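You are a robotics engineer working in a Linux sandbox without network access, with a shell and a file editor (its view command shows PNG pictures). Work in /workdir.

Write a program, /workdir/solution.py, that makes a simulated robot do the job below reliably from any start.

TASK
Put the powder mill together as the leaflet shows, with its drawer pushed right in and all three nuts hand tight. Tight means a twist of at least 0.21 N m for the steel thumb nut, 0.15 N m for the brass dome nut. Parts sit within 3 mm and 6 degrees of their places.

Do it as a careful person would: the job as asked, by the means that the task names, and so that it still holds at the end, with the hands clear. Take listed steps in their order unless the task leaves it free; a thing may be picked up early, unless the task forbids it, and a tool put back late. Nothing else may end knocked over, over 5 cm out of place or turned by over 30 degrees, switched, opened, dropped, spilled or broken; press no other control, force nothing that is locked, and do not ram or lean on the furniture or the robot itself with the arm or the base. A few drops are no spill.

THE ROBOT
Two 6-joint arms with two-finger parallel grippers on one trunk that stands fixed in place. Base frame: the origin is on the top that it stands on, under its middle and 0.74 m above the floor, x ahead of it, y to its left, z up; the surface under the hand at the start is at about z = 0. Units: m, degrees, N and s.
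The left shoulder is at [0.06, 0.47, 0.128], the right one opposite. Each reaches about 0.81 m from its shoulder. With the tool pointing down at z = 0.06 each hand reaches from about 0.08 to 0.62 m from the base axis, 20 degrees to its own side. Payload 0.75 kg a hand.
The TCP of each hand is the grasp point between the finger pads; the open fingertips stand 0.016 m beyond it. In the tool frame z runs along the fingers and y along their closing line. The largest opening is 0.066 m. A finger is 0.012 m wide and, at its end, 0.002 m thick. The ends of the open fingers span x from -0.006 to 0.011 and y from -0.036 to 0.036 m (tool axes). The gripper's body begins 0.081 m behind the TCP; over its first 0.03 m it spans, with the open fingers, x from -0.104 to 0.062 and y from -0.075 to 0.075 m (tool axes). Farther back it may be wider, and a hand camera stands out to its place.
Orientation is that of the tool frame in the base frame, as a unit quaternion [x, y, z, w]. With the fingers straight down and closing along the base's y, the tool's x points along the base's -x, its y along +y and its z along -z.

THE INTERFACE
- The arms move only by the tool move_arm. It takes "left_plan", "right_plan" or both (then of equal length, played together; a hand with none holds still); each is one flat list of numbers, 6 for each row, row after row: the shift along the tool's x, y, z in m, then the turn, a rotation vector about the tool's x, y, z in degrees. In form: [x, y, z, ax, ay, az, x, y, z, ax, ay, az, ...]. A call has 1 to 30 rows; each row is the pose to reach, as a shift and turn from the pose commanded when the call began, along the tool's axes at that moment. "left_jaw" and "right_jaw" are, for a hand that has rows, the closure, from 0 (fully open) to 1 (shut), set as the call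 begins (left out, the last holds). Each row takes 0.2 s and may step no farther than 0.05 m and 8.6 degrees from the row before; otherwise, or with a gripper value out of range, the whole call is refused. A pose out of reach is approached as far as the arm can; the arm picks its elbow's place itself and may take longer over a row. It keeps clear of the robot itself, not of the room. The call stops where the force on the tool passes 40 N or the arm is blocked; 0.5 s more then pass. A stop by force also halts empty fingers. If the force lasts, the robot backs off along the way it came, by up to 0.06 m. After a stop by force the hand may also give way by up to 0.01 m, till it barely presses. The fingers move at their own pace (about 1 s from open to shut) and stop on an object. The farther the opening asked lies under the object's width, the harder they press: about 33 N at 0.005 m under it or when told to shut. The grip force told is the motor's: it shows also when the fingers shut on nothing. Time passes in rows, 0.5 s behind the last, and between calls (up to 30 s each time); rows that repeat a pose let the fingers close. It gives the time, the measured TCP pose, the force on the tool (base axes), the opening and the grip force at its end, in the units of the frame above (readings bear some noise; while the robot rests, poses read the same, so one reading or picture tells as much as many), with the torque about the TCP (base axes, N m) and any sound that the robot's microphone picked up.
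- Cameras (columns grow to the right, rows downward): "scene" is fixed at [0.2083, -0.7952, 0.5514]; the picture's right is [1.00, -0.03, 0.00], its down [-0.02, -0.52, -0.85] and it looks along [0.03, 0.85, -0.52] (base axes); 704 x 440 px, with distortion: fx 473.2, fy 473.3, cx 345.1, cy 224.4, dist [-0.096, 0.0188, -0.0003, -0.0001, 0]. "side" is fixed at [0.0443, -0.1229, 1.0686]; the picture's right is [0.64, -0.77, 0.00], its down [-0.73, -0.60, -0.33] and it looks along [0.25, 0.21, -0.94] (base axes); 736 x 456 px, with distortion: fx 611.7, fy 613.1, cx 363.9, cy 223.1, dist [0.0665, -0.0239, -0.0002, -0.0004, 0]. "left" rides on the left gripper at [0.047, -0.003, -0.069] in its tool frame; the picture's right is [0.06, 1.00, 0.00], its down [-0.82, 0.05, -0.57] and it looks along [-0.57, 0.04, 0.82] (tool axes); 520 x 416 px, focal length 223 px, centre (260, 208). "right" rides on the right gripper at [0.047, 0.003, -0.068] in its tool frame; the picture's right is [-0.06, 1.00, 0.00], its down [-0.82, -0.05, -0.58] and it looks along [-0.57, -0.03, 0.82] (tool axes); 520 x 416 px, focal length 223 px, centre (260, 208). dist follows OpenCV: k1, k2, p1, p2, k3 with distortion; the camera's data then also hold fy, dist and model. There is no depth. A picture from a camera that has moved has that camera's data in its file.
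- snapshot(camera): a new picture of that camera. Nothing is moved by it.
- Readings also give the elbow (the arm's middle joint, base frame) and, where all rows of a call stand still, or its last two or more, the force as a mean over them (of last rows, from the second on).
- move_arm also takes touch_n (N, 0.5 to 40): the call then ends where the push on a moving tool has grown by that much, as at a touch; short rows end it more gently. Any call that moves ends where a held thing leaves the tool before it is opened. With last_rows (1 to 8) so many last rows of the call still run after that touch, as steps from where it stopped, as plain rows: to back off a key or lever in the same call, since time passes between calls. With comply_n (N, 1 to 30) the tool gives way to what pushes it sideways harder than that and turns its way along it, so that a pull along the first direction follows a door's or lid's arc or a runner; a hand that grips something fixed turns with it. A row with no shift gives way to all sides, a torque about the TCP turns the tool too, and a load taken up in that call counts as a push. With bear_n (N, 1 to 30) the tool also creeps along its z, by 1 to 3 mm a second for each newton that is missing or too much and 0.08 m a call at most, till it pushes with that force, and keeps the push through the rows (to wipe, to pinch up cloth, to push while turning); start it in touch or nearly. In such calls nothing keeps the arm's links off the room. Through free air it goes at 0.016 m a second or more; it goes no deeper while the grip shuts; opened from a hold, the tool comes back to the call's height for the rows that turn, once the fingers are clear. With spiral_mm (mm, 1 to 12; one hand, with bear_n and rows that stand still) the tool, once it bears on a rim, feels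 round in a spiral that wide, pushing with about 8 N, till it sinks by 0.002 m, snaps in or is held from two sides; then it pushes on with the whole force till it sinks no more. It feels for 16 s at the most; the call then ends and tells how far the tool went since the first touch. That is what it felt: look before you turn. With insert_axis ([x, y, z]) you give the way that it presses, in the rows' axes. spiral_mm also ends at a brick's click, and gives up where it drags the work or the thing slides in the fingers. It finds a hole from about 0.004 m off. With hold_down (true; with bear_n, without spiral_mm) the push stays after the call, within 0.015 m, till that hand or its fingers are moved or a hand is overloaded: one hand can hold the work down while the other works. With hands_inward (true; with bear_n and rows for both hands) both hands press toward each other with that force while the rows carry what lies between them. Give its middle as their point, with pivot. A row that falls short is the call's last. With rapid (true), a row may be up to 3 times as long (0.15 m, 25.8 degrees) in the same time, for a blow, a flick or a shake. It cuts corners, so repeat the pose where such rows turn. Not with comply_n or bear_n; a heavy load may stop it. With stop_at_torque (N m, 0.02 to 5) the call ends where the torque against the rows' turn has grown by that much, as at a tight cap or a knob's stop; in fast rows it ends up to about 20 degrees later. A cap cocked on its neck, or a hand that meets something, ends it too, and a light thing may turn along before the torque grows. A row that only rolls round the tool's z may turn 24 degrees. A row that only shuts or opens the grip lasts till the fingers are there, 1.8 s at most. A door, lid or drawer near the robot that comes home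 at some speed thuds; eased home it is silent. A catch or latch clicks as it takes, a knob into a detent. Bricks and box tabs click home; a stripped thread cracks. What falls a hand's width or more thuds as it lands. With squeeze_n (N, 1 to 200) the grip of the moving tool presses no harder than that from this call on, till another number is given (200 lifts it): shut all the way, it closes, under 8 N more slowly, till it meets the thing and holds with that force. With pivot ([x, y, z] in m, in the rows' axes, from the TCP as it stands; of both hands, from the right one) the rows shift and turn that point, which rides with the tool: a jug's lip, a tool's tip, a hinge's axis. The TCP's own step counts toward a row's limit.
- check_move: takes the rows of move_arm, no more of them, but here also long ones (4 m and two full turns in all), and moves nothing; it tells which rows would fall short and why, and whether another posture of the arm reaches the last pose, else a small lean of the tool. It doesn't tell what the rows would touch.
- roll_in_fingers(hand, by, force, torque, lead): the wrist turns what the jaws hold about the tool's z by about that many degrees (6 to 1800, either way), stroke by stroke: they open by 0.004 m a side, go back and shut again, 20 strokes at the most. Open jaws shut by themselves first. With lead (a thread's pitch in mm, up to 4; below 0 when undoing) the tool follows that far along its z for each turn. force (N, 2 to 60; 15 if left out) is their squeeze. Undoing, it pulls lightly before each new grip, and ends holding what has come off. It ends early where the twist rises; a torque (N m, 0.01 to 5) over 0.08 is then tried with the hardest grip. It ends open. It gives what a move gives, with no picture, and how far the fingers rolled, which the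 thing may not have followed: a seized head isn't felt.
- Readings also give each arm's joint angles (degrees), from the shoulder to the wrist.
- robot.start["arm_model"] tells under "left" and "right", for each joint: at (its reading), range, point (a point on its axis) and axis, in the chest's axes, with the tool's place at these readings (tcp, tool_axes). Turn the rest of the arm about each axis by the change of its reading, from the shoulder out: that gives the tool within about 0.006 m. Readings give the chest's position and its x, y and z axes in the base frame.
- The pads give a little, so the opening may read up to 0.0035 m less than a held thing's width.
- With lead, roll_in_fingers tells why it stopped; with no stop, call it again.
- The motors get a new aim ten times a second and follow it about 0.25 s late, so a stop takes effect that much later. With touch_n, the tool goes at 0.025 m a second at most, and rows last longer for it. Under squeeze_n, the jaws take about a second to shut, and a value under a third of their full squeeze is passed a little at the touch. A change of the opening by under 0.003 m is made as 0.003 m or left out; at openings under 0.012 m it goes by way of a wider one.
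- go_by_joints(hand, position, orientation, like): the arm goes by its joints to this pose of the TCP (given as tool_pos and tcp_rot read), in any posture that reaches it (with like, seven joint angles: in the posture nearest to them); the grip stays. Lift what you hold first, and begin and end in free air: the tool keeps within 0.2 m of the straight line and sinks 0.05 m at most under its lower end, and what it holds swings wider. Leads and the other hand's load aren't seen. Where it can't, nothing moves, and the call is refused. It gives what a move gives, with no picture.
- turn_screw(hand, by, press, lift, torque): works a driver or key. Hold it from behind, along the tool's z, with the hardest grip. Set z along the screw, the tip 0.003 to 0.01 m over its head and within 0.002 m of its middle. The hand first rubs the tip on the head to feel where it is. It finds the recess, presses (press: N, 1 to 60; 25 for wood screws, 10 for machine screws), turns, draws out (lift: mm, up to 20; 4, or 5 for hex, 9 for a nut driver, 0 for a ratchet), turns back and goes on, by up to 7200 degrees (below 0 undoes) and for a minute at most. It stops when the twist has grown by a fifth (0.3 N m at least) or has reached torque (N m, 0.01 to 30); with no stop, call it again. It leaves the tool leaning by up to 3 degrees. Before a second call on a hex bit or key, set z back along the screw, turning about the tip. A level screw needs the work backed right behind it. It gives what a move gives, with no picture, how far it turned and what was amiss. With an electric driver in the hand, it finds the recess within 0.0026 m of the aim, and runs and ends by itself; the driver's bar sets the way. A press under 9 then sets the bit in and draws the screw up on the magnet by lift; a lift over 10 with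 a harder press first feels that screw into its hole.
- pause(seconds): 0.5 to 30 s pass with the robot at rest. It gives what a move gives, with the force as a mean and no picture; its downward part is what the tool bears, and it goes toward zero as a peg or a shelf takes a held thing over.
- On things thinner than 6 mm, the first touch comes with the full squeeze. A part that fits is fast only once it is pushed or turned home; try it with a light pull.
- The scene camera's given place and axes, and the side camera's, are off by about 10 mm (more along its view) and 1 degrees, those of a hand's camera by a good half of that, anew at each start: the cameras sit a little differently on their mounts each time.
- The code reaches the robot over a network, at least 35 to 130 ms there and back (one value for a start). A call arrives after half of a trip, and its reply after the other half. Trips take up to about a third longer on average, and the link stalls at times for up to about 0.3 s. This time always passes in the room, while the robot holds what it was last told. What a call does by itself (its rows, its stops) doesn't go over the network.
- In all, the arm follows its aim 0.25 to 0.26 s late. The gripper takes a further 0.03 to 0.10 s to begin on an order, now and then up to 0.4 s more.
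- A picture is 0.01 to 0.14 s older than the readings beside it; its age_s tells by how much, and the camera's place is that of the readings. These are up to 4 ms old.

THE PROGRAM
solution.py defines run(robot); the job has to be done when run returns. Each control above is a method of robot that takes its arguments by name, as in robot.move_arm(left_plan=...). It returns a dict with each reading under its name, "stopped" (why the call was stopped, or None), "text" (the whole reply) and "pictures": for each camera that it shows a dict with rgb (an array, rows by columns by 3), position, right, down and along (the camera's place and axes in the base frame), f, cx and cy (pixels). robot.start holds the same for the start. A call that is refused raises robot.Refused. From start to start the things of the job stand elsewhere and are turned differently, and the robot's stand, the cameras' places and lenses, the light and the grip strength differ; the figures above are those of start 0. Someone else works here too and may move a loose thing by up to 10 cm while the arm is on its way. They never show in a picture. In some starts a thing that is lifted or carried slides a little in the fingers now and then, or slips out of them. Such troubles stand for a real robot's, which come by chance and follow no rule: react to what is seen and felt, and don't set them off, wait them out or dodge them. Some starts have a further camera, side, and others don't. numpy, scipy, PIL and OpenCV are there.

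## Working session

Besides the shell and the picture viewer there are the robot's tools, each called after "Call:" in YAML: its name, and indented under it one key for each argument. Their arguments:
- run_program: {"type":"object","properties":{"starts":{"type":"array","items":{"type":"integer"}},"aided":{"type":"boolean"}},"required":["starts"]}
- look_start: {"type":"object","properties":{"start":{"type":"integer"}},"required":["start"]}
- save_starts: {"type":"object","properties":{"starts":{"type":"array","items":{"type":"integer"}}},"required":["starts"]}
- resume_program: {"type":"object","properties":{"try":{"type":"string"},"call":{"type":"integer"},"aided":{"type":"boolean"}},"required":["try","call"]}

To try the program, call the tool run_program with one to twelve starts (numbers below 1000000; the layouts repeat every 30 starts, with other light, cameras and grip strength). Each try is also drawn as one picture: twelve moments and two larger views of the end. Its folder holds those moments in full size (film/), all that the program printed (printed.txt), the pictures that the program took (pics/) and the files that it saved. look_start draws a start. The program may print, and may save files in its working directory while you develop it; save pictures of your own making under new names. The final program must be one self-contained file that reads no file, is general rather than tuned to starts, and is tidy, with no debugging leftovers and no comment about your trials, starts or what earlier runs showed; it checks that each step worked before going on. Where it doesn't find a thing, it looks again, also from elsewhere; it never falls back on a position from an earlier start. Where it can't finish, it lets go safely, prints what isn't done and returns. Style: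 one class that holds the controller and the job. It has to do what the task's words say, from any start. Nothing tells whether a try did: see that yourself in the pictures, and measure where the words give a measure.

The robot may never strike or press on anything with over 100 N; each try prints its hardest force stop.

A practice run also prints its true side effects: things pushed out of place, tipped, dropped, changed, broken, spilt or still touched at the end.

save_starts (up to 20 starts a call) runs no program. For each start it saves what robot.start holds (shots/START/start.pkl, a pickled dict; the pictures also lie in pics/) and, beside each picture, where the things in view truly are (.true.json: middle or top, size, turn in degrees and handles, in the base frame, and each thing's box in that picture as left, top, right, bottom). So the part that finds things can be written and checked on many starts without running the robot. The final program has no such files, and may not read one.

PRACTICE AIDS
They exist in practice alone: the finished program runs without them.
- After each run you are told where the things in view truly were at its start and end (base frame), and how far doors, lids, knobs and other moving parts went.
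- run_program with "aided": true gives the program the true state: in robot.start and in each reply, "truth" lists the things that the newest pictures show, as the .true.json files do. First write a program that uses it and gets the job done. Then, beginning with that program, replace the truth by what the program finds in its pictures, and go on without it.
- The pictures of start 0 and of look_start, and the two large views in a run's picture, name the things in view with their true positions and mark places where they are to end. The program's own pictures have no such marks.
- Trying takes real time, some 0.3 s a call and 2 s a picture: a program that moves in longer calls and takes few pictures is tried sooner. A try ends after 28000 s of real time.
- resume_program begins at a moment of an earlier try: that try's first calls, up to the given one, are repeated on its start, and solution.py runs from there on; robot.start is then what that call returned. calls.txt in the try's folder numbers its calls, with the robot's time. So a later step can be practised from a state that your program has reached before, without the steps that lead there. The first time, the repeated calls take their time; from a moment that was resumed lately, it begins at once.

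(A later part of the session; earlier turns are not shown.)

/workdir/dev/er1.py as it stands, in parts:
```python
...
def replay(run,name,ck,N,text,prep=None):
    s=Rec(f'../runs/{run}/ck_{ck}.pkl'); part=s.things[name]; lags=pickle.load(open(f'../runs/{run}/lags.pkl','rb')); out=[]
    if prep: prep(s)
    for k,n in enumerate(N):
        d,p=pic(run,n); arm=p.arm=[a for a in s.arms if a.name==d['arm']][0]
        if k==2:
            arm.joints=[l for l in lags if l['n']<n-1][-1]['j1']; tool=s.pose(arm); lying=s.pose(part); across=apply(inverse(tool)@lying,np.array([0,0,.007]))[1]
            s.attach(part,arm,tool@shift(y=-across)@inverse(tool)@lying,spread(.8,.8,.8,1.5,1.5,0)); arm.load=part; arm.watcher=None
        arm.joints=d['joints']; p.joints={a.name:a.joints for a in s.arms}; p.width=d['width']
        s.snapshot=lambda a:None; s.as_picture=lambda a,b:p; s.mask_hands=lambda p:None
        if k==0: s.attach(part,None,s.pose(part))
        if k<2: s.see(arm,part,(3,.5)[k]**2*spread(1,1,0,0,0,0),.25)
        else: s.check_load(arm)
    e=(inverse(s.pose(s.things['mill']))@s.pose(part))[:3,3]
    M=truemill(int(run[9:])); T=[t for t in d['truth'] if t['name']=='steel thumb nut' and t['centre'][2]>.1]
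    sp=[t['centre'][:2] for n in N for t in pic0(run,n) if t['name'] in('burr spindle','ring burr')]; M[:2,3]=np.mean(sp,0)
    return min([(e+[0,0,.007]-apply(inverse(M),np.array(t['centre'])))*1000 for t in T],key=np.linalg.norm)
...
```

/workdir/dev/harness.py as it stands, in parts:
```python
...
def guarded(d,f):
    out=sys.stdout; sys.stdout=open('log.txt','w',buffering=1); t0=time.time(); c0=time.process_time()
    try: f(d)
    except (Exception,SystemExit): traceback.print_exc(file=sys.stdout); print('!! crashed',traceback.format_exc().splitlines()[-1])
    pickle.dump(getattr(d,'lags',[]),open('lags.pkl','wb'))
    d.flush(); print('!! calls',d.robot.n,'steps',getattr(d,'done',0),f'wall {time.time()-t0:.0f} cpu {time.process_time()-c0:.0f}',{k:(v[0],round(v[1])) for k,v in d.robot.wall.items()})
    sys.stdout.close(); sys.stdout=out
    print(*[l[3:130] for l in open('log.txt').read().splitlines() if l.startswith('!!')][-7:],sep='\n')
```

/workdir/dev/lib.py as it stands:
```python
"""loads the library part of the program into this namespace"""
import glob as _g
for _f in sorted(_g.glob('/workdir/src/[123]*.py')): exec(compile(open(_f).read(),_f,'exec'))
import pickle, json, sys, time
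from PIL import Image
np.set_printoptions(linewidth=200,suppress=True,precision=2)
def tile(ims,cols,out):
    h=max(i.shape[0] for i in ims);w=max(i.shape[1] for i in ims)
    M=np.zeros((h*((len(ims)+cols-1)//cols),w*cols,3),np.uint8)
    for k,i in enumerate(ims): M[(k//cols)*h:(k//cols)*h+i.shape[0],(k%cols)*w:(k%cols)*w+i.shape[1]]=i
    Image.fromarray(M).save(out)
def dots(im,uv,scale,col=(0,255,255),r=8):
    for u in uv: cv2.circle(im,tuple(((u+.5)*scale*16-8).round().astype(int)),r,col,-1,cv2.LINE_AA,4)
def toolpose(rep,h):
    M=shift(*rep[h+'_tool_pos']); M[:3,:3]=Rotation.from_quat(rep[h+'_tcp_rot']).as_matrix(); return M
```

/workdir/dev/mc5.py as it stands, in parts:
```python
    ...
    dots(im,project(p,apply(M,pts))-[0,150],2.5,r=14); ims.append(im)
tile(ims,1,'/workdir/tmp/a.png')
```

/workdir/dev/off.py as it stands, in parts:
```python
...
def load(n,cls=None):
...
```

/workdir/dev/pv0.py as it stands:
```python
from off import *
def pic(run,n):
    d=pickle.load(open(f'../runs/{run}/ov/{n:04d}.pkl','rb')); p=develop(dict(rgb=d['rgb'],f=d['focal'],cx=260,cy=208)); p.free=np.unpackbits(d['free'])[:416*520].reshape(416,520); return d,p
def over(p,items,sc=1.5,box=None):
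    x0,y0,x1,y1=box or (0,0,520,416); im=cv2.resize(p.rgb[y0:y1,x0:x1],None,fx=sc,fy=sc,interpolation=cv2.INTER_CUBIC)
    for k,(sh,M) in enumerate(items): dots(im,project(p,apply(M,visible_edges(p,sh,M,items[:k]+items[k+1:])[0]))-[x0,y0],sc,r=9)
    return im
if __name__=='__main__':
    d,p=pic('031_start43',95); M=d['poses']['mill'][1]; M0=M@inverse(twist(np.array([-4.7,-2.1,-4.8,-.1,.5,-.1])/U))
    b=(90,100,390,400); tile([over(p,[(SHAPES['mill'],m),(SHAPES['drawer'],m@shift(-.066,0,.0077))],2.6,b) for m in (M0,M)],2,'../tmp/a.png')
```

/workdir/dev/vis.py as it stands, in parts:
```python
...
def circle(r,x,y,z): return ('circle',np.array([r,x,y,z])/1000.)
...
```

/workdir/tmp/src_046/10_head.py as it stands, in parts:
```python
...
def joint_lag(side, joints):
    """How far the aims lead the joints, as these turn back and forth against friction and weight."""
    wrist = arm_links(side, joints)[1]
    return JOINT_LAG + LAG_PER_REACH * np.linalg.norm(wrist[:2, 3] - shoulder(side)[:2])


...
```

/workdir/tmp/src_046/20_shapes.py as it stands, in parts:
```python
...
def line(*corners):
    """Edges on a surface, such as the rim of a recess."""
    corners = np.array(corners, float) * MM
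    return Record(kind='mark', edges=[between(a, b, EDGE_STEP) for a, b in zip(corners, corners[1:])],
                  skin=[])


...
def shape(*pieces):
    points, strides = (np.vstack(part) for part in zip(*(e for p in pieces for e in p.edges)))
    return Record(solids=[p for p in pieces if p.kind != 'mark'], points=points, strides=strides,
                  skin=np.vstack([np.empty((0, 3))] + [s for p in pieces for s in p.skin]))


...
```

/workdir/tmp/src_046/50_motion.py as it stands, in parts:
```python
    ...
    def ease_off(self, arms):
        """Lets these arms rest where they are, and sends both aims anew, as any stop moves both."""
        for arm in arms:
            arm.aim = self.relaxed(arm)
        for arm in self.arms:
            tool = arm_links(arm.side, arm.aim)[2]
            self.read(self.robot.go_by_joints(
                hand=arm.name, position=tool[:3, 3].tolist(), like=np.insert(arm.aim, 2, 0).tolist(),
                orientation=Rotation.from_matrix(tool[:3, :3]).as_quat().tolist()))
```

```bash
cd /workdir/dev; cat > el1.py <<'EOF'
from pv0 import *
import glob
out=[]
for f in sorted(glob.glob('../runs/04[123]_start*/lags.pkl')):
    L=pickle.load(open(f,'rb')); calls=[l.split() for l in open(f.replace('lags.pkl','calls.txt'))]; G=np.array([int(c[0]) for c in calls if len(c)>3 and c[3]=='go_by_joints'])
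    for r in L:
        if abs(r['goal'][2]-r['j0'][2])<.06 and r['free']:
            out.append((f[8:21],r['n'],r['arm'],r['j0'][2],r['j1'][2]-r['j0'][2],r['n']-G[G<r['n']].max(),r['j0'][5],r['lag'][:,2]))
E=np.array([o[3] for o in out]); D=np.array([o[4] for o in out])
for lo,hi in((24,33),(33,36),(36,40),(40,45),(45,55),(55,70),(70,180)):
    m=(E>=lo)&(E<hi); print(lo,hi,m.sum(),'moved>0.15: %.2f'%np.mean(abs(D[m])>.15),'pct',np.percentile(D[m],[0,2,10,50,90,98,100]).round(2))
for o in sorted(out,key=lambda o:-abs(o[4]))[:25]: print(o[0],o[1],o[2],'elbow %.1f moved %.2f since sync %d roll %.0f'%o[3:7],o[7].round(2))
EOF
python el1.py
```

```text
24 33 23 moved>0.15: 0.74 pct [-1.22 -1.18 -0.76 -0.11  0.75  0.93  0.94]
33 36 84 moved>0.15: 0.64 pct [-2.5  -1.13 -0.58 -0.03  0.51  0.93  1.09]
36 40 106 moved>0.15: 0.56 pct [-0.91 -0.72 -0.42  0.    0.57  0.91  1.09]
40 45 195 moved>0.15: 0.47 pct [-1.56 -0.7  -0.4   0.01  0.38  0.67  0.77]
45 55 660 moved>0.15: 0.30 pct [-1.11 -0.6  -0.21  0.    0.22  0.48  0.68]
55 70 893 moved>0.15: 0.17 pct [-0.84 -0.34 -0.11  0.    0.13  0.31  0.55]
70 180 1390 moved>0.15: 0.06 pct [-0.68 -0.15 -0.03  0.    0.1   0.19  0.44]
041_start96/l 240 left elbow 21.5 moved -3.49 since sync 238 roll -152 [ 0.09 -0.01]
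042_start115/ 252 left elbow 13.0 moved 3.01 since sync 146 roll 134 [-0.3  -0.04]
043_start156/ 248 left elbow 23.6 moved -2.76 since sync 246 roll -151 [0.3 0.2]
043_start156/ 251 left elbow 19.0 moved 2.69 since sync 249 roll -151 [0.3 0.2]
043_start151/ 663 right elbow 33.2 moved -2.50 since sync 20 roll -132 [0.3  0.21]
042_start115/ 250 left elbow 14.8 moved -1.99 since sync 144 roll 134 [-0.3  -0.04]
042_start115/ 249 left elbow 16.7 moved -1.91 since sync 143 roll 133 [-0.3  -0.04]
041_start96/l 239 left elbow 23.3 moved -1.80 since sync 237 roll -152 [ 0.09 -0.01]
043_start157/ 547 right elbow 42.6 moved -1.56 since sync 306 roll 6 [0.3 0.3]
043_start162/ 637 right elbow 34.2 moved -1.39 since sync 121 roll -160 [ 0.18 -0.15]
043_start151/ 664 right elbow 30.7 moved -1.22 since sync 21 roll -132 [0.3  0.21]
043_start157/ 548 right elbow 41.0 moved -1.13 since sync 307 roll 6 [0.3 0.3]
041_start107/ 214 left elbow 30.2 moved -1.13 since sync 212 roll -150 [-0.13  0.09]
043_start150/ 267 right elbow 50.2 moved -1.11 since sync 265 roll 139 [0.1  0.17]
042_start113/ 123 left elbow 35.4 moved 1.09 since sync 121 roll 120 [-0.3  -0.13]
042_start111/ 715 right elbow 36.7 moved 1.09 since sync 108 roll -160 [ 0.07 -0.13]
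043_start156/ 158 right elbow 53.0 moved -1.03 since sync 156 roll -5 [0.3 0.3]
043_start156/ 249 left elbow 20.8 moved -1.00 since sync 247 roll -151 [0.3 0.2]
043_start162/ 180 left elbow 33.9 moved 0.99 since sync 178 roll -60 [-0.23  0.23]
041_start99/l 836 left elbow 38.7 moved 0.99 since sync 11 roll 160 [0.14 0.3 ]
042_start113/ 112 left elbow 34.8 moved -0.99 since sync 110 roll 119 [-0.3  -0.13]
043_start162/ 684 right elbow 34.4 moved -0.99 since sync 168 roll -160 [0.3  0.13]
042_start113/ 107 left elbow 31.9 moved 0.94 since sync 105 roll 119 [-0.3 -0.3]
043_start152/ 170 right elbow 37.1 moved 0.92 since sync 168 roll -12 [ 0.18 -0.3 ]
043_start153/ 636 right elbow 54.1 moved -0.91 since sync 63 roll 21 [-0.3   0.13]
```

```bash
cd /workdir/dev; cat > el2.py <<'EOF'
from pv0 import *
import glob
W,H=640,230; ims=[]
for run,arm in [('043_start151','right'),('043_start157','right'),('043_start162','right'),('042_start113','left'),('043_start156','right'),('042_start111','right'),('043_start150','right'),('042_start115','left')]:
    f=f'../runs/{run}/lags.pkl'; L=pickle.load(open(f,'rb')); calls=[l.split() for l in open(f.replace('lags.pkl','calls.txt'))]; G=np.array([int(c[0]) for c in calls if len(c)>3 and c[3]=='go_by_joints'])
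    im=np.full((H,W,3),255,np.uint8); sx=W/len(calls); side=SIDES[arm]
    for v in(-2,-1,0,1,2): cv2.line(im,(0,H//2-40*v),(W,H//2-40*v),(200,200,200) if v else (0,0,0))
    for g in G: cv2.line(im,(int(g*sx),0),(int(g*sx),H),(0,200,0))
    for r in L:
        d=r['j1'][2]-r['j0'][2]; w=r['goal'][2]-r['prev'][2]
        if r['arm']!=arm or not r['free'] or abs(d)<.2 or r['j1'][2]>85: continue
        way=np.sign(w) if abs(w)>2 else np.sign(d) if abs(r['goal'][2]-r['j0'][2])<8 else 0
        if not way: continue
        res=r['j1'][2]-(r['aim'][2]-joint_lag(side,r['j1'])[int(way>0),2]); rad=-res*np.pi/180*303*np.sin(np.radians(r['j1'][2]-11.2)/2)
        cv2.circle(im,(int(r['n']*sx),int(H/2-40*rad)),3 if r['j1'][2]<50 else 2,(255,0,0) if way>0 else (0,0,255),-1)
    cv2.putText(im,run+arm,(5,15),0,.5,(0,0,0),1); ims.append(im)
from lib import tile
tile(ims,2,'/workdir/tmp/a.png')
EOF
python el2.py
```

```text
(no output)
```

View /workdir/tmp/a.png

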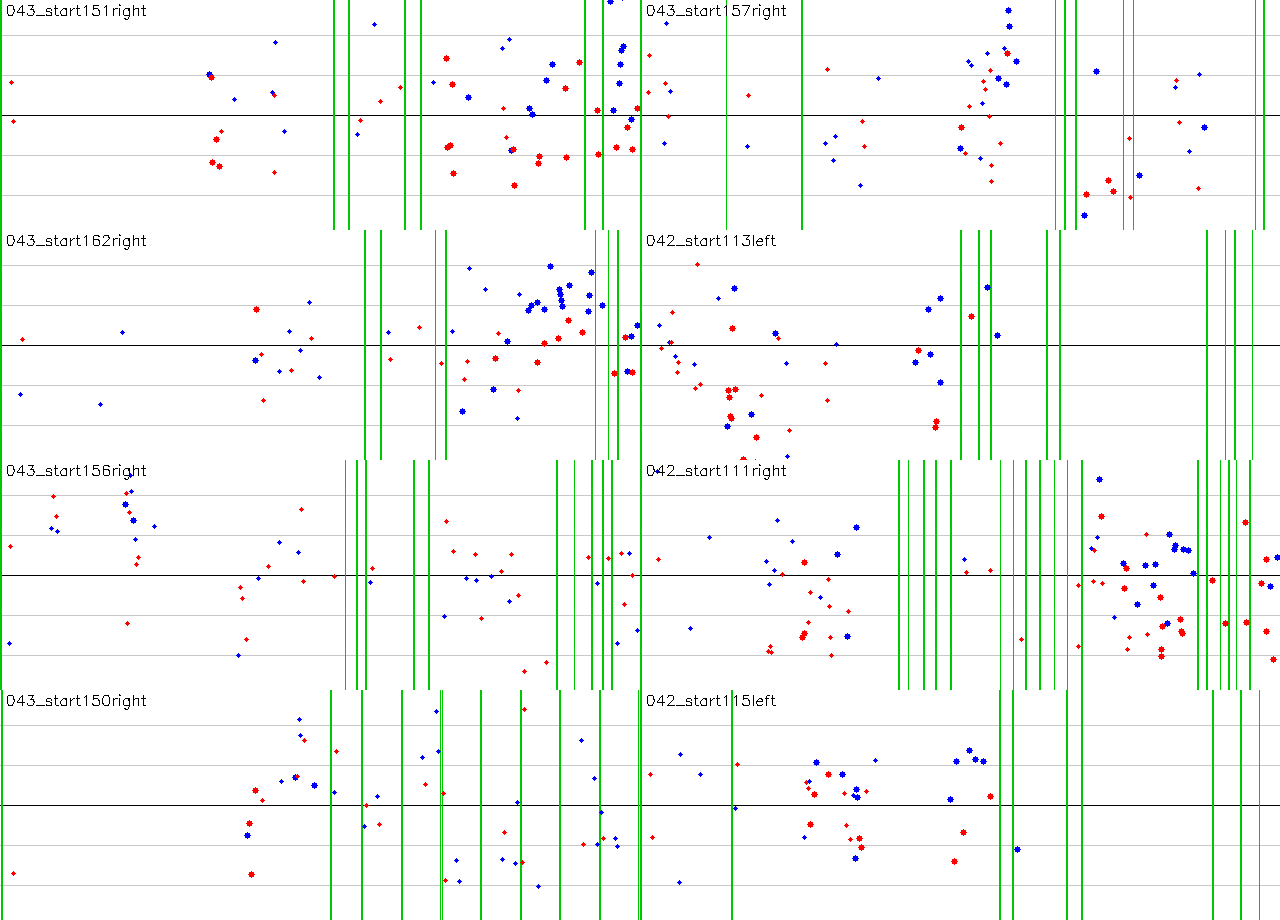

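```bash
cd /workdir/dev; cat > el3.py <<'EOF'
from pv0 import *
import glob
R=[]
for f in sorted(glob.glob('../runs/04[123]_start*/lags.pkl'))+sorted(glob.glob('../runs/03[39]_start*/lags.pkl')):
    L=pickle.load(open(f,'rb')); calls=[l.split() for l in open(f.replace('lags.pkl','calls.txt'))]; G=np.array([0]+[int(c[0]) for c in calls if len(c)>3 and c[3]=='go_by_joints'])
    for arm in SIDES:
        S=[]
        for r in L:
            if r['arm']==arm and r['free'] and np.shape(r['lag'])==(2,6):
                lo,hi=joint_lag(SIDES[arm],r['j1'])[:,2]
                S.append((r['n'],r['j0'][2],r['goal'][2],r['prev'][2],r['aim'][2],r['j1'][2],lo,hi,*r['lag'][:,2],G[G<r['n']].max(),np.abs(r['goal']-r['j0'])[:5].max()))
        R.append(S)
def sim(gain,clip,reset,usetrim=True,scale=False):
    out=[]
    for S in R:
        d=0; sync=0
        for n,q0,goal,prev,aim,q1,lo,hi,tl,th,g,far in S:
            if reset and g!=sync: d=0
            sync=g
            if usetrim: lo+=tl; hi+=th
            k=.2/np.sin(np.radians(max(q1,24)-11.2)/2) if scale else 1
            start=q0 if abs(goal-q0)<8 or goal==prev else goal-3*np.sign(goal-prev)
            pred=np.clip(start,aim-d*k-hi,aim-d*k-lo); e=pred-q1
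            out.append((q1,e,far)); d=np.clip(d+gain(q1)*e/k,-clip,clip)
    o=np.array(out); s=''
    for a,b in((24,40),(40,55),(55,80),(80,180)):
        m=(o[:,0]>=a)&(o[:,0]<b)&(o[:,2]<8); s+=f' | {a}: rms {np.sqrt(np.mean(o[m,1]**2)):.2f} p99 {np.percentile(abs(o[m,1]),99):.2f}'
    return s
print('now      ',sim(lambda q:0,0,0))
for scale in(0,1):
  for g in(.3,.6,1):
    for reset in(0,1): print(g,'r',reset,'s',scale,sim(lambda q:g,2.5,reset,True,scale))
for g in(.3,.6,1): print(g,'notrim',sim(lambda q:g,2.5,0,False,True))
EOF
python el3.py
```

```text
now        | 24: rms 0.69 p99 2.26 | 40: rms 0.45 p99 1.88 | 55: rms 0.19 p99 0.63 | 80: rms 0.14 p99 0.44
0.3 r 0 s 0  | 24: rms 0.56 p99 2.00 | 40: rms 0.30 p99 0.97 | 55: rms 0.21 p99 0.72 | 80: rms 0.16 p99 0.49
0.3 r 1 s 0  | 24: rms 0.54 p99 1.78 | 40: rms 0.29 p99 0.94 | 55: rms 0.21 p99 0.70 | 80: rms 0.15 p99 0.48
0.6 r 0 s 0  | 24: rms 0.57 p99 2.03 | 40: rms 0.31 p99 0.98 | 55: rms 0.23 p99 0.77 | 80: rms 0.16 p99 0.53
0.6 r 1 s 0  | 24: rms 0.55 p99 1.90 | 40: rms 0.31 p99 1.00 | 55: rms 0.22 p99 0.76 | 80: rms 0.16 p99 0.52
1 r 0 s 0  | 24: rms 0.61 p99 1.98 | 40: rms 0.35 p99 1.16 | 55: rms 0.26 p99 0.89 | 80: rms 0.19 p99 0.62
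1 r 1 s 0  | 24: rms 0.59 p99 1.97 | 40: rms 0.35 p99 1.18 | 55: rms 0.26 p99 0.88 | 80: rms 0.19 p99 0.61
0.3 r 0 s 1  | 24: rms 0.55 p99 1.94 | 40: rms 0.30 p99 0.91 | 55: rms 0.21 p99 0.70 | 80: rms 0.15 p99 0.45
0.3 r 1 s 1  | 24: rms 0.53 p99 1.71 | 40: rms 0.29 p99 0.90 | 55: rms 0.20 p99 0.69 | 80: rms 0.15 p99 0.45
0.6 r 0 s 1  | 24: rms 0.56 p99 1.85 | 40: rms 0.31 p99 0.95 | 55: rms 0.22 p99 0.76 | 80: rms 0.16 p99 0.51
0.6 r 1 s 1  | 24: rms 0.55 p99 1.83 | 40: rms 0.30 p99 0.95 | 55: rms 0.22 p99 0.75 | 80: rms 0.16 p99 0.51
1 r 0 s 1  | 24: rms 0.61 p99 1.90 | 40: rms 0.33 p99 1.07 | 55: rms 0.26 p99 0.89 | 80: rms 0.18 p99 0.58
1 r 1 s 1  | 24: rms 0.59 p99 1.89 | 40: rms 0.33 p99 1.07 | 55: rms 0.25 p99 0.88 | 80: rms 0.18 p99 0.57
0.3 notrim  | 24: rms 0.60 p99 1.89 | 40: rms 0.33 p99 1.04 | 55: rms 0.24 p99 0.84 | 80: rms 0.17 p99 0.54
0.6 notrim  | 24: rms 0.61 p99 2.03 | 40: rms 0.34 p99 1.05 | 55: rms 0.26 p99 0.88 | 80: rms 0.18 p99 0.57
1 notrim  | 24: rms 0.64 p99 2.06 | 40: rms 0.37 p99 1.17 | 55: rms 0.29 p99 1.01 | 80: rms 0.21 p99 0.67
```

```bash
cd /workdir; ls; wc -l src/*.py; diff -r src tmp/src_046 && echo same; cat src/50_motion.py
```

```text
dev
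pics
runs
shots
solution.py
src
start0
tmp
  180 src/10_head.py
  203 src/20_shapes.py
  135 src/30_vision.py
   33 src/35_map.py
  107 src/36_parts.py
  170 src/37_find.py
  225 src/40_state.py
  122 src/50_motion.py
  174 src/60_plan.py
  107 src/65_survey.py
  217 src/70_handle.py
  302 src/80_job.py
 1975 total
same
    # ------------------------------------------------------------------ moving

    def read(self, reply):
        """Takes in a reply; the TCP's position refines the joint angles, which are rounded."""
        for arm in self.arms:
            rounded = np.delete(reply[arm.name + '_joint angles'], 2)
            arm.joints = joints_toward(lambda joints: arm_links(arm.side, joints)[2][:3, 3], rounded,
                                       reply[arm.name + '_tool_pos'], np.full(6, 0.03), 0.12 * MM)
            arm.width, arm.force = reply[arm.name + '_gripper_width'], reply[arm.name + '_force']
        return reply

    def send(self, arm, aims, width=None):
        """Plays joint aims as rows of move_arm, in calls that turn the tool by less than half a turn."""
        aims = subdivide(arm.side, [arm.aim, *aims], 0.048, 8.3)[1:]
        jaw = {} if width is None else {arm.name + '_jaw': float(np.clip(1 - width / OPENING, 0, 1))}
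        for start in range(0, len(aims), 21):
            batch = aims[start:start + 21]
            back = inverse(arm_links(arm.side, arm.aim)[2])
            rows = np.ravel([untwist(back @ arm_links(arm.side, aim)[2]) for aim in batch])
            reply = self.read(self.robot.move_arm(**{arm.name + '_plan': rows.tolist()}, **jaw))
            arm.aim = batch[-1]
            if arm.load and arm.width < min(0.6 * arm.hold.width, arm.hold.width - 4 * MM):
                self.lose_load(arm)
            if reply['stopped'] or any('reach' in key for key in reply):
                raise Mishap(f'the {arm.name} arm fell short: {reply["stopped"] or "out of reach"}')

    def drive(self, arm, path, width=None, free=True):
        """Goes through joint waypoints, aiming past each by the lag that friction causes.

        In free air, that lag is trimmed by where the arm comes to rest.
        """
        start = last = arm.joints
        lag, way, aims = self.relaxed(arm) - start, np.zeros(6), []
        for goal in subdivide(arm.side, [start, *path], 0.04, 7.5)[1:]:
            moving = np.abs(goal - last) > 0.06
            way = np.where(moving, np.sign(goal - last), way)
            lag = np.where(moving, np.where(way < 0, *joint_lag(arm.side, goal) + arm.trim), lag)
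            last = np.where(moving, goal, last)
            aims.append(last + lag)
        self.send(arm, aims, width)
        if free:
            short = (last - arm.joints) * [way < 0, way > 0]
            arm.trim = np.clip(arm.trim + 0.25 * short, -0.3, 0.3)

    def straight(self, arm, start, end, stride):
        """Joint waypoints along the straight line between two poses of the tool."""
        step = untwist(inverse(start) @ end)
        count = int(max(np.linalg.norm(step[:3]) / stride, np.linalg.norm(step[3:]) / 5)) + 1
        return [self.joints_for(arm, start @ twist(step * (k + 1) / count)) for k in range(count)]

    def slide(self, arm, goal, stride=0.012, **options):
        """Moves the tool in a straight line, as far as the arm reaches."""
        path = list(itertools.takewhile(lambda joints: in_range(joints, 1),
                                        self.straight(arm, self.pose(arm), goal, stride)))
        if path:
            self.drive(arm, path, **options)

    def within_reach(self, arm, tool):
        """A pose of the tool, leant about its pads toward the shoulder if the elbow is too straight."""
        x, y, _ = tool[:3, 3] - shoulder(arm.side)
        pivot = shift(*apply(tool, PAD[:3, 3])) @ turn('z', np.degrees(np.arctan2(y, x)))
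        for lean in np.arange(0, 25, 0.5):
            leant = pivot @ turn('y', -lean) @ inverse(pivot) @ tool
            if self.joints_for(arm, leant)[2] > EASY_BEND:
                break
        return leant

    def rise(self, arm, height):
        """Raises an empty hand."""
        self.slide(arm, self.within_reach(arm, shift(z=height) @ self.pose(arm)))

    def creep(self, arm, goal, point, **options):
        """Takes a point of the tool's frame to its place in a pose.

        A short way is gone with the elbow still, as its friction would spoil the aim.
        """
        way = apply(goal, point) - apply(self.pose(arm), point)
        joints = joints_toward(lambda joints: apply(self.tool(arm, joints), point), arm.joints,
                               apply(goal, point), FINE_JOINTS, 0.4 * MM)
        if np.linalg.norm(untwist(inverse(goal) @ self.tool(arm, joints))[3:]) < 2:
            count = 2 + int(np.linalg.norm(way) / 0.003)
            self.drive(arm, np.linspace(arm.joints, joints, count)[1:], **options)
        else:
            self.slide(arm, goal, 3 * MM, **options)

    def settle(self, arm, goal, tolerance=1 * MM, point=np.zeros(3), stride=0.012):
        """Slides to a pose, and creeps until a point of the tool's frame is near enough its place."""
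        if gap(self.pose(arm), goal) > 5 * MM:
            self.slide(arm, goal, stride)
        for _ in range(4):
            error = apply(goal, point) - apply(self.pose(arm), point)
            if np.linalg.norm(error * [1, 1, 0.45]) < tolerance:
                break
            self.creep(arm, shift(z=-error[2] * (abs(error[2]) < 1.5 * tolerance)) @ goal, point)

    def relaxed(self, arm):
        """The aim that keeps the joints where they are, with no pull either way."""
        return arm.joints + np.mean(joint_lag(arm.side, arm.joints) + arm.trim, axis=0)

    def set_jaws(self, arm, width):
        self.send(arm, [self.relaxed(arm)], width)

    def roll(self, arm, degrees, step=23.0, rest=0, **options):
        """Turns the hand about its own axis, clockwise as seen from above. Returns the reply."""
        count = int(abs(degrees) / step) + 1
        rows = np.outer(np.minimum(np.arange(1, count + rest + 1) / count, 1), [0, 0, 0, 0, 0, degrees])
        reply = self.read(self.robot.move_arm(**{arm.name + '_plan': rows.ravel().tolist()}, **options))
        arm.aim = arm.aim - arm.side * degrees * np.eye(6)[5]
        if reply['stopped']:
            self.ease_off([arm])
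        return reply

    def ease_off(self, arms):
        """Lets these arms rest where they are, and sends both aims anew, as any stop moves both."""
        for arm in arms:
            arm.aim = self.relaxed(arm)
        for arm in self.arms:
            tool = arm_links(arm.side, arm.aim)[2]
            self.read(self.robot.go_by_joints(
                hand=arm.name, position=tool[:3, 3].tolist(), like=np.insert(arm.aim, 2, 0).tolist(),
                orientation=Rotation.from_matrix(tool[:3, :3]).as_quat().tolist()))
```

```bash
cd /workdir; cat src/80_job.py
```

```text
    # ------------------------------------------------------------------ the steps

    def seat(self, name):
        """Where a part belongs in the mill."""
        side = {'thumb nut 1': 1, 'thumb nut 2': -1}.get(name, 0)
        return (self.pose(self.things['mill']) @ shift(0, side * POST * MM, HANDLING[kind_of(name)].level)
                @ turn('z', 90 if name == 'bridge bar' else 0))

    def confirm(self, arm, part, seat):
        """Checks by a picture that a part lies on its seat; from then on it belongs to the mill."""
        mill, yaws = self.things['mill'], 2 * (len(HANDLING[part.kind].turns) < 3)
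        turned = turn('z', self.offset(part, seat())[5])
        for _ in range(3):
            self.attach(part, mill, seat() @ turned)
            seen = self.see(arm, part, spread(0.8, 0.8, 1, 1, 1, yaws), 0.3)
            off = self.offset(part, seat())
            if seen and np.linalg.norm(off[:3]) < 3 * MM and tilt(self.pose(part)) < 6:
                return self.attach(part, mill, seat() @ turn('z', off[5]))
            self.rise(arm, 0.015)
            self.roll(arm, -15 * np.sign(self.wound(arm)))
        self.attach(part, mill if seen else None, self.pose(part))
        raise Mishap(f'the {part.name} is not on its seat')

    def twists(self, grip, seat):
        """The turns of the crank over its seat, to find the spindle's flats, that the arm can make."""
        reliefs = grown(self.relief())
        return [aside for aside in TWISTS
                if self.easiest(grip, [seat @ aside], 0.02, reliefs, ajar)[0] < np.inf]

    def put_in(self, name):
        """Takes a part and lowers it on to its seat, or on to the start of its thread."""
        def seat(angle):
            return self.seat(name) @ shift(z=way.thread) @ turn('z', angle)

        part, way, keyed = self.things[name], HANDLING[kind_of(name)], name == 'crank'
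        flats = heading(inverse(self.seat(name)) @ self.pose(self.things['spindle']))
        angles = flats + np.array(HEX_TURNS) if keyed else way.turns
        grip = self.fetch(part, [seat(angle) for angle in angles])
        place = functools.partial(seat, angles[grip.seat])
        self.bring(grip.arm, place, way.entries - way.thread)
        self.lower(grip.arm, place, way.near, NUDGES[:8] + self.twists(grip, place()) if keyed else NUDGES)
        self.release(grip.arm)
        self.confirm(grip.arm.watcher or grip.arm, part, place)

    def clear_doorway(self):
        """Moves aside the parts that stand where the drawer has to pass."""
        for part in self.loose_parts():
            points = apply(inverse(self.pose(self.things['mill'])) @ self.pose(part), part.shape.skin)
            inside = (points > DOORWAY.min(0)) & (points < DOORWAY.max(0))
            if part.kind != 'drawer' and inside[:, :2].all(1).any() and not self.set_aside(part):
                raise Mishap(f'the {part.name} is in the way of the drawer')

    def start_drawer(self):
        """Slides the drawer, nose down on the mill's foot, a little way into its opening.

        Where it catches, the next try aims against its sideways drift.
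        """
        def seat(x, sunk=0, dip=5):
            dipped = DRAWER_NOSE @ turn('y', dip) @ inverse(DRAWER_NOSE)
            return self.seat('drawer') @ shift(x, aside, -sunk) @ dipped

        drawer, inward, aside = self.things['drawer'], self.seat('drawer')[:3, 0], 0
        self.clear_doorway()
        arm = self.fetch(drawer, [seat(DRAWER_STARTED, dip=0)]).arm
        self.bring(arm, lambda: seat(DRAWER_OUT), [0])
        for sunk in (1.5 * MM, 3 * MM, 0, 4.5 * MM):
            self.press(arm, seat(DRAWER_OUT), push=sunk)
            if self.press(arm, seat(DRAWER_ENTERED, sunk), inward, 0) < 5 * MM:
                self.slide(arm, self.carry(arm, seat(DRAWER_ENTERED, dip=1)), 3 * MM, free=False)
                self.press(arm, seat(DRAWER_STARTED, dip=1), inward, 0)
            self.check_load(arm)
            reached = self.offset(drawer, self.seat('drawer'))
            if reached[0] > DRAWER_ENTERED:
                self.release(arm)
                level = twist(reached * [1, 1, 0, 0, 0, 1])
                return self.attach(drawer, self.things['mill'], self.seat('drawer') @ level)
            aside = np.clip(aside - reached[1], -2 * MM, 2 * MM)
            self.back_out(arm)
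            self.line_up(arm, lambda: seat(DRAWER_OUT, -4 * MM))
        raise Mishap('the drawer catches at the opening')

    def shut_drawer(self):
        """Takes the drawer by its knob and guides it right in. After a mishap it stays in the mill."""
        def home():
            return self.seat('drawer') @ shift(x=DRAWER_HOME)

        drawer = self.things['drawer']
        grip = min(self.rate_grips(drawer, [home() @ shift(x=-6 * MM)], 0.04, [KNOB]),
                   key=lambda grip: grip.cost + grip.take + grip.put)
        if grip.take + grip.put == np.inf:
            raise Mishap("the drawer's knob is out of reach")
        try:
            self.take(drawer, grip)
            self.check_load(grip.arm)
            for push in (7 * MM, 13 * MM):
                if self.press(grip.arm, home(), home()[:3, 0], push) < 5 * MM:
                    break
            self.release(grip.arm)
            self.confirm(grip.arm, drawer, home)
        finally:
            grip.arm.load = None
            self.attach(drawer, self.things['mill'], self.pose(drawer))

    # ------------------------------------------------------------------ the nuts

    def over_nut(self, arm, name, height, wound=-STROKE):
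        """The tool's pose for turning a nut that stands this far over its seat."""
        centre = apply(self.seat(name), np.array([0, 0, height + NUTS[kind_of(name)].pads]))
        joints = self.joints_for(arm, self.within_reach(arm, shift(*centre) @ DOWN @ shift(z=-PAD[2, 3])))
        return self.tool(arm, np.r_[joints[:5], -arm.side * wound]) @ shift(x=-1.5 * MM)

    def wound(self, arm):
        """How far the hand is turned clockwise from the middle of its range."""
        return -arm.side * arm.joints[5]

    def grip_nut(self, arm, name, height, wound=-STROKE):
        """Winds the open hand back over a nut, shuts the fingers on it and bears down lightly."""
        hold = HANDLING[kind_of(name)].pinches[0]
        aside = (self.over_nut(arm, name, height, self.wound(arm)) - self.pose(arm))[:3, 3]
        if np.linalg.norm([*aside[:2], max(0, aside[2])]) > 3 * MM:
            self.settle(arm, shift(*aside[:2], max(0, aside[2])) @ self.pose(arm), 1.5 * MM)
        if self.roll(arm, wound - self.wound(arm), stop_at_torque=0.3)['stopped']:
            raise Mishap(f'the fingers catch beside the {name}')
        self.look(arm)
        self.settle(arm, self.over_nut(arm, name, height, wound), point=PAD[:3, 3], stride=0.006)
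        self.set_jaws(arm, 0)
        if abs(arm.width + 1.5 * MM - hold.width) > 3.5 * MM:
            raise Mishap(f'the fingers missed the {name}')
        self.creep(arm, shift(z=-1 * MM) @ self.pose(arm), PAD[:3, 3], free=False)

    def twist_felt(self, arm, reply):
        """The torque against a clockwise turn of the hand."""
        return -np.dot(reply[arm.name + '_moment'], self.pose(arm)[:3, 2])

    def draw_up(self, arm, nut, idle):
        """Turns a snug nut on in small steps, to the twist aimed at or until the fingers slip.

        idle is the twist that reads when the nut turns freely. Returns the two highest twists.
        """
        twists, width, place = [0, 0], arm.width, self.pose(arm)[:3, 3]
        while self.wound(arm) < STROKE and np.mean(twists[-2:]) < nut.aim and len(twists) < 14:
            twists.append(self.twist_felt(arm, self.roll(arm, nut.step, step=3, rest=3)) - idle)
            if abs(arm.width - width) > 1 * MM or np.linalg.norm(self.pose(arm)[:3, 3] - place) > 2.5 * MM:
                break
        return sorted(twists)[-2:]

    def reach_nut(self, name, height):
        """Brings the nearer hand, ajar, above a nut. Returns its arm."""
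        arm = min(self.arms, key=lambda arm: np.linalg.norm(self.seat(name)[:3, 3] - shoulder(arm.side)))
        above = self.within_reach(arm, shift(z=0.025) @ self.over_nut(arm, name, height))
        self.travel(arm, above, ajar(HANDLING[kind_of(name)].pinches[0]))
        return arm

    def crank_direction(self, arm):
        """Finds which way the crank points, in the mill's frame."""
        def agreement(angle):
            pose = inverse(picture.camera) @ self.seat('crank') @ turn('z', angle)
            points, normals = visible_edges(picture, crank.shape, pose, others)
            if not len(points):
                return 0
            along = sample(picture.coarse, project(picture, apply(pose, points))[None])[0]
            return np.sum(along * doubled(normals)) / (len(points) + 40)

        crank = self.things['crank']
        for _ in range(3):
            picture = self.look(arm)
            others = self.scene(picture, crank)
            angle = max(range(0, 360, 3), key=agreement)
            self.attach(crank, self.things['mill'], self.seat('crank') @ turn('z', angle))
            if self.find(crank, picture, 0.45, spread(0.5, 0.5, 0.7, 1, 1.5, 2)):
                return heading(inverse(self.seat('crank')) @ self.pose(crank))
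            self.roll(arm, -70 if self.wound(arm) > 0 else 70)
        raise Mishap('the crank is not seen')

    def block_crank(self, arm):
        """Holds the shut fingers in the crank's way, so that the spindle can't turn along."""
        crank, angles = heading(self.pose(self.things['crank'])), arm.side * np.array([95, 115, 75])
        angle = next(angle for angle in angles if abs(wrapped(angle - crank)) > 19.9)
        stop = shift(*self.pose(self.things['mill'])[:2, 3]) @ turn('z', angle) @ CRANK_STOP
        self.travel(arm, stop @ shift(z=-0.1), 0, alone=False)
        self.look(arm)
        self.settle(arm, stop, 2 * MM)

    def tighten(self, name):
        """Screws a nut down stroke by stroke, until it has borne the twist in four readings."""
        part, nut, hold = self.things[name], NUTS[kind_of(name)], HANDLING[kind_of(name)].pinches[0]
        if part.parent is None:
            self.put_in(name)
        height, idle, borne = self.offset(part, self.seat(name))[2], [], []
        arm = self.reach_nut(name, height)
        if self.mishaps:
            self.confirm(arm, part, lambda: self.seat(name) @ shift(z=height))
        if name == 'dome nut':
            self.crank_direction(arm)
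            self.block_crank(self.other(arm))
        while sum(felt > nut.asked + TWIST_MARGIN / (1 + self.mishaps) for felt in borne) < 4:
            if len(idle) > 14 or len(borne) > 30:
                raise Mishap(f'the {name} does not get tight')
            self.grip_nut(arm, name, height)
            start = self.wound(arm)
            reply = self.roll(arm, STROKE - start, step=16, stop_at_torque=0.1)
            height = max(0, height - nut.pitch * (self.wound(arm) - start) / 360)
            self.attach(part, self.things['mill'], self.seat(name) @ shift(z=height))
            if reply['stopped']:
                borne += self.draw_up(arm, nut, np.median(idle or [0.05]))
            else:
                idle, borne = [*idle, self.twist_felt(arm, reply)], []
            self.set_jaws(arm, ajar(hold))
        if name == 'dome nut':
            self.slide(self.other(arm), self.pose(self.other(arm)) @ shift(z=-0.1))
        self.rise(arm, 0.03)
        self.confirm(arm, part, lambda: self.seat(name))

    def point_crank(self):
        """Turns the crank, by the tight dome nut, to the direction that the leaflet shows."""
        arm = self.reach_nut('dome nut', 0)
        for _ in range(4):
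            way = (self.crank_direction(arm) - CRANK_POINTS + 40) % 360 - 40
            if abs(way) < 2.5:
                return
            self.grip_nut(arm, 'dome nut', 0, -way / 2)
            self.roll(arm, way, step=11)
            self.set_jaws(arm, ajar(HANDLING['dome nut'].pinches[0]))
            self.rise(arm, 0.025)
        raise Mishap('the crank does not point the right way')

    # ------------------------------------------------------------------ the whole job

    def prepare(self):
        """Finds where each camera sits on its gripper."""
        self.ease_off(self.arms)
        for arm in self.arms:
            self.calibrate_mount(arm)

    def free_hands(self):
        """Puts down what the hands hold and draws them back."""
        self.ease_off(self.arms)
        for arm in self.arms:
            if arm.load:
                self.lift(arm)
                self.set_down(arm, self.spot_for_load(arm))
            elif self.pose(arm)[2, 3] < 0.26:
                self.set_jaws(arm, min(OPENING, arm.width + 9 * MM))
                self.slide(arm, self.within_reach(arm, self.pose(arm) @ shift(z=-0.04)))

    def spot_for_load(self, arm):
        """The free spot on which a hand most easily puts down what it holds."""
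        part, reliefs = arm.load, grown(self.relief())
        grip = Record(arm=arm, hold=arm.hold, grasp=inverse(self.held(arm)))
        if part.kind == 'spindle':
            spots = [self.spindle_stand() @ turn('z', angle) for angle in HEX_TURNS]
        else:
            spots = [spot @ turn('z', angle) for spot in self.free_spots(part, np.zeros(3))
                     for angle in HANDLING[part.kind].turns[::3]]
        effort, which = self.easiest(grip, shift(z=5 * MM) @ spots, 0.04, reliefs, ajar)
        if effort == np.inf:
            raise Mishap(f'there is no room to put down the {part.name}')
        return spots[which]

    def steps(self):
        def put(name):
            return f'put in the {name}', lambda: self.put_in(name)

        def tighten(name):
            return f'tighten the {name}', lambda: self.tighten(name)

        return [('find the cameras', self.prepare), ('look over the bench', self.survey),
                ('start the drawer', self.start_drawer), ('push the drawer in', self.shut_drawer),
                put('ring burr'), put('spindle'), put('hopper'), put('bridge bar'),
                put('thumb nut 1'), put('thumb nut 2'), tighten('thumb nut 1'), tighten('thumb nut 2'),
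                put('collar'), put('crank'), put('dome nut'), tighten('dome nut'),
                ('turn the crank to its place', self.point_crank),
                ('clear the hands', lambda: [self.park(arm) for arm in self.arms])]

    def attempt(self, title, step):
        """Does a step; after a mishap, frees the hands, looks round and tries again."""
        self.mishaps = 0
        while self.mishaps < 9:
            try:
                if self.mishaps:
                    self.free_hands()
                    self.search()
                step()
                return True
            except (Mishap, ValueError, self.robot.Refused) as mishap:
                print(f'{title}: {mishap}')
                self.mishaps += 1
        return False

    def run(self):
        steps = self.steps()
        while steps and self.attempt(*steps[0]):
            del steps[0]
        if steps:
            self.attempt('let go', self.free_hands)
            print('Not done: ' + '; '.join(title for title, _ in steps))
        else:
            print('The mill is put together.')


def run(robot):
    MillAssembly(robot).run()
```

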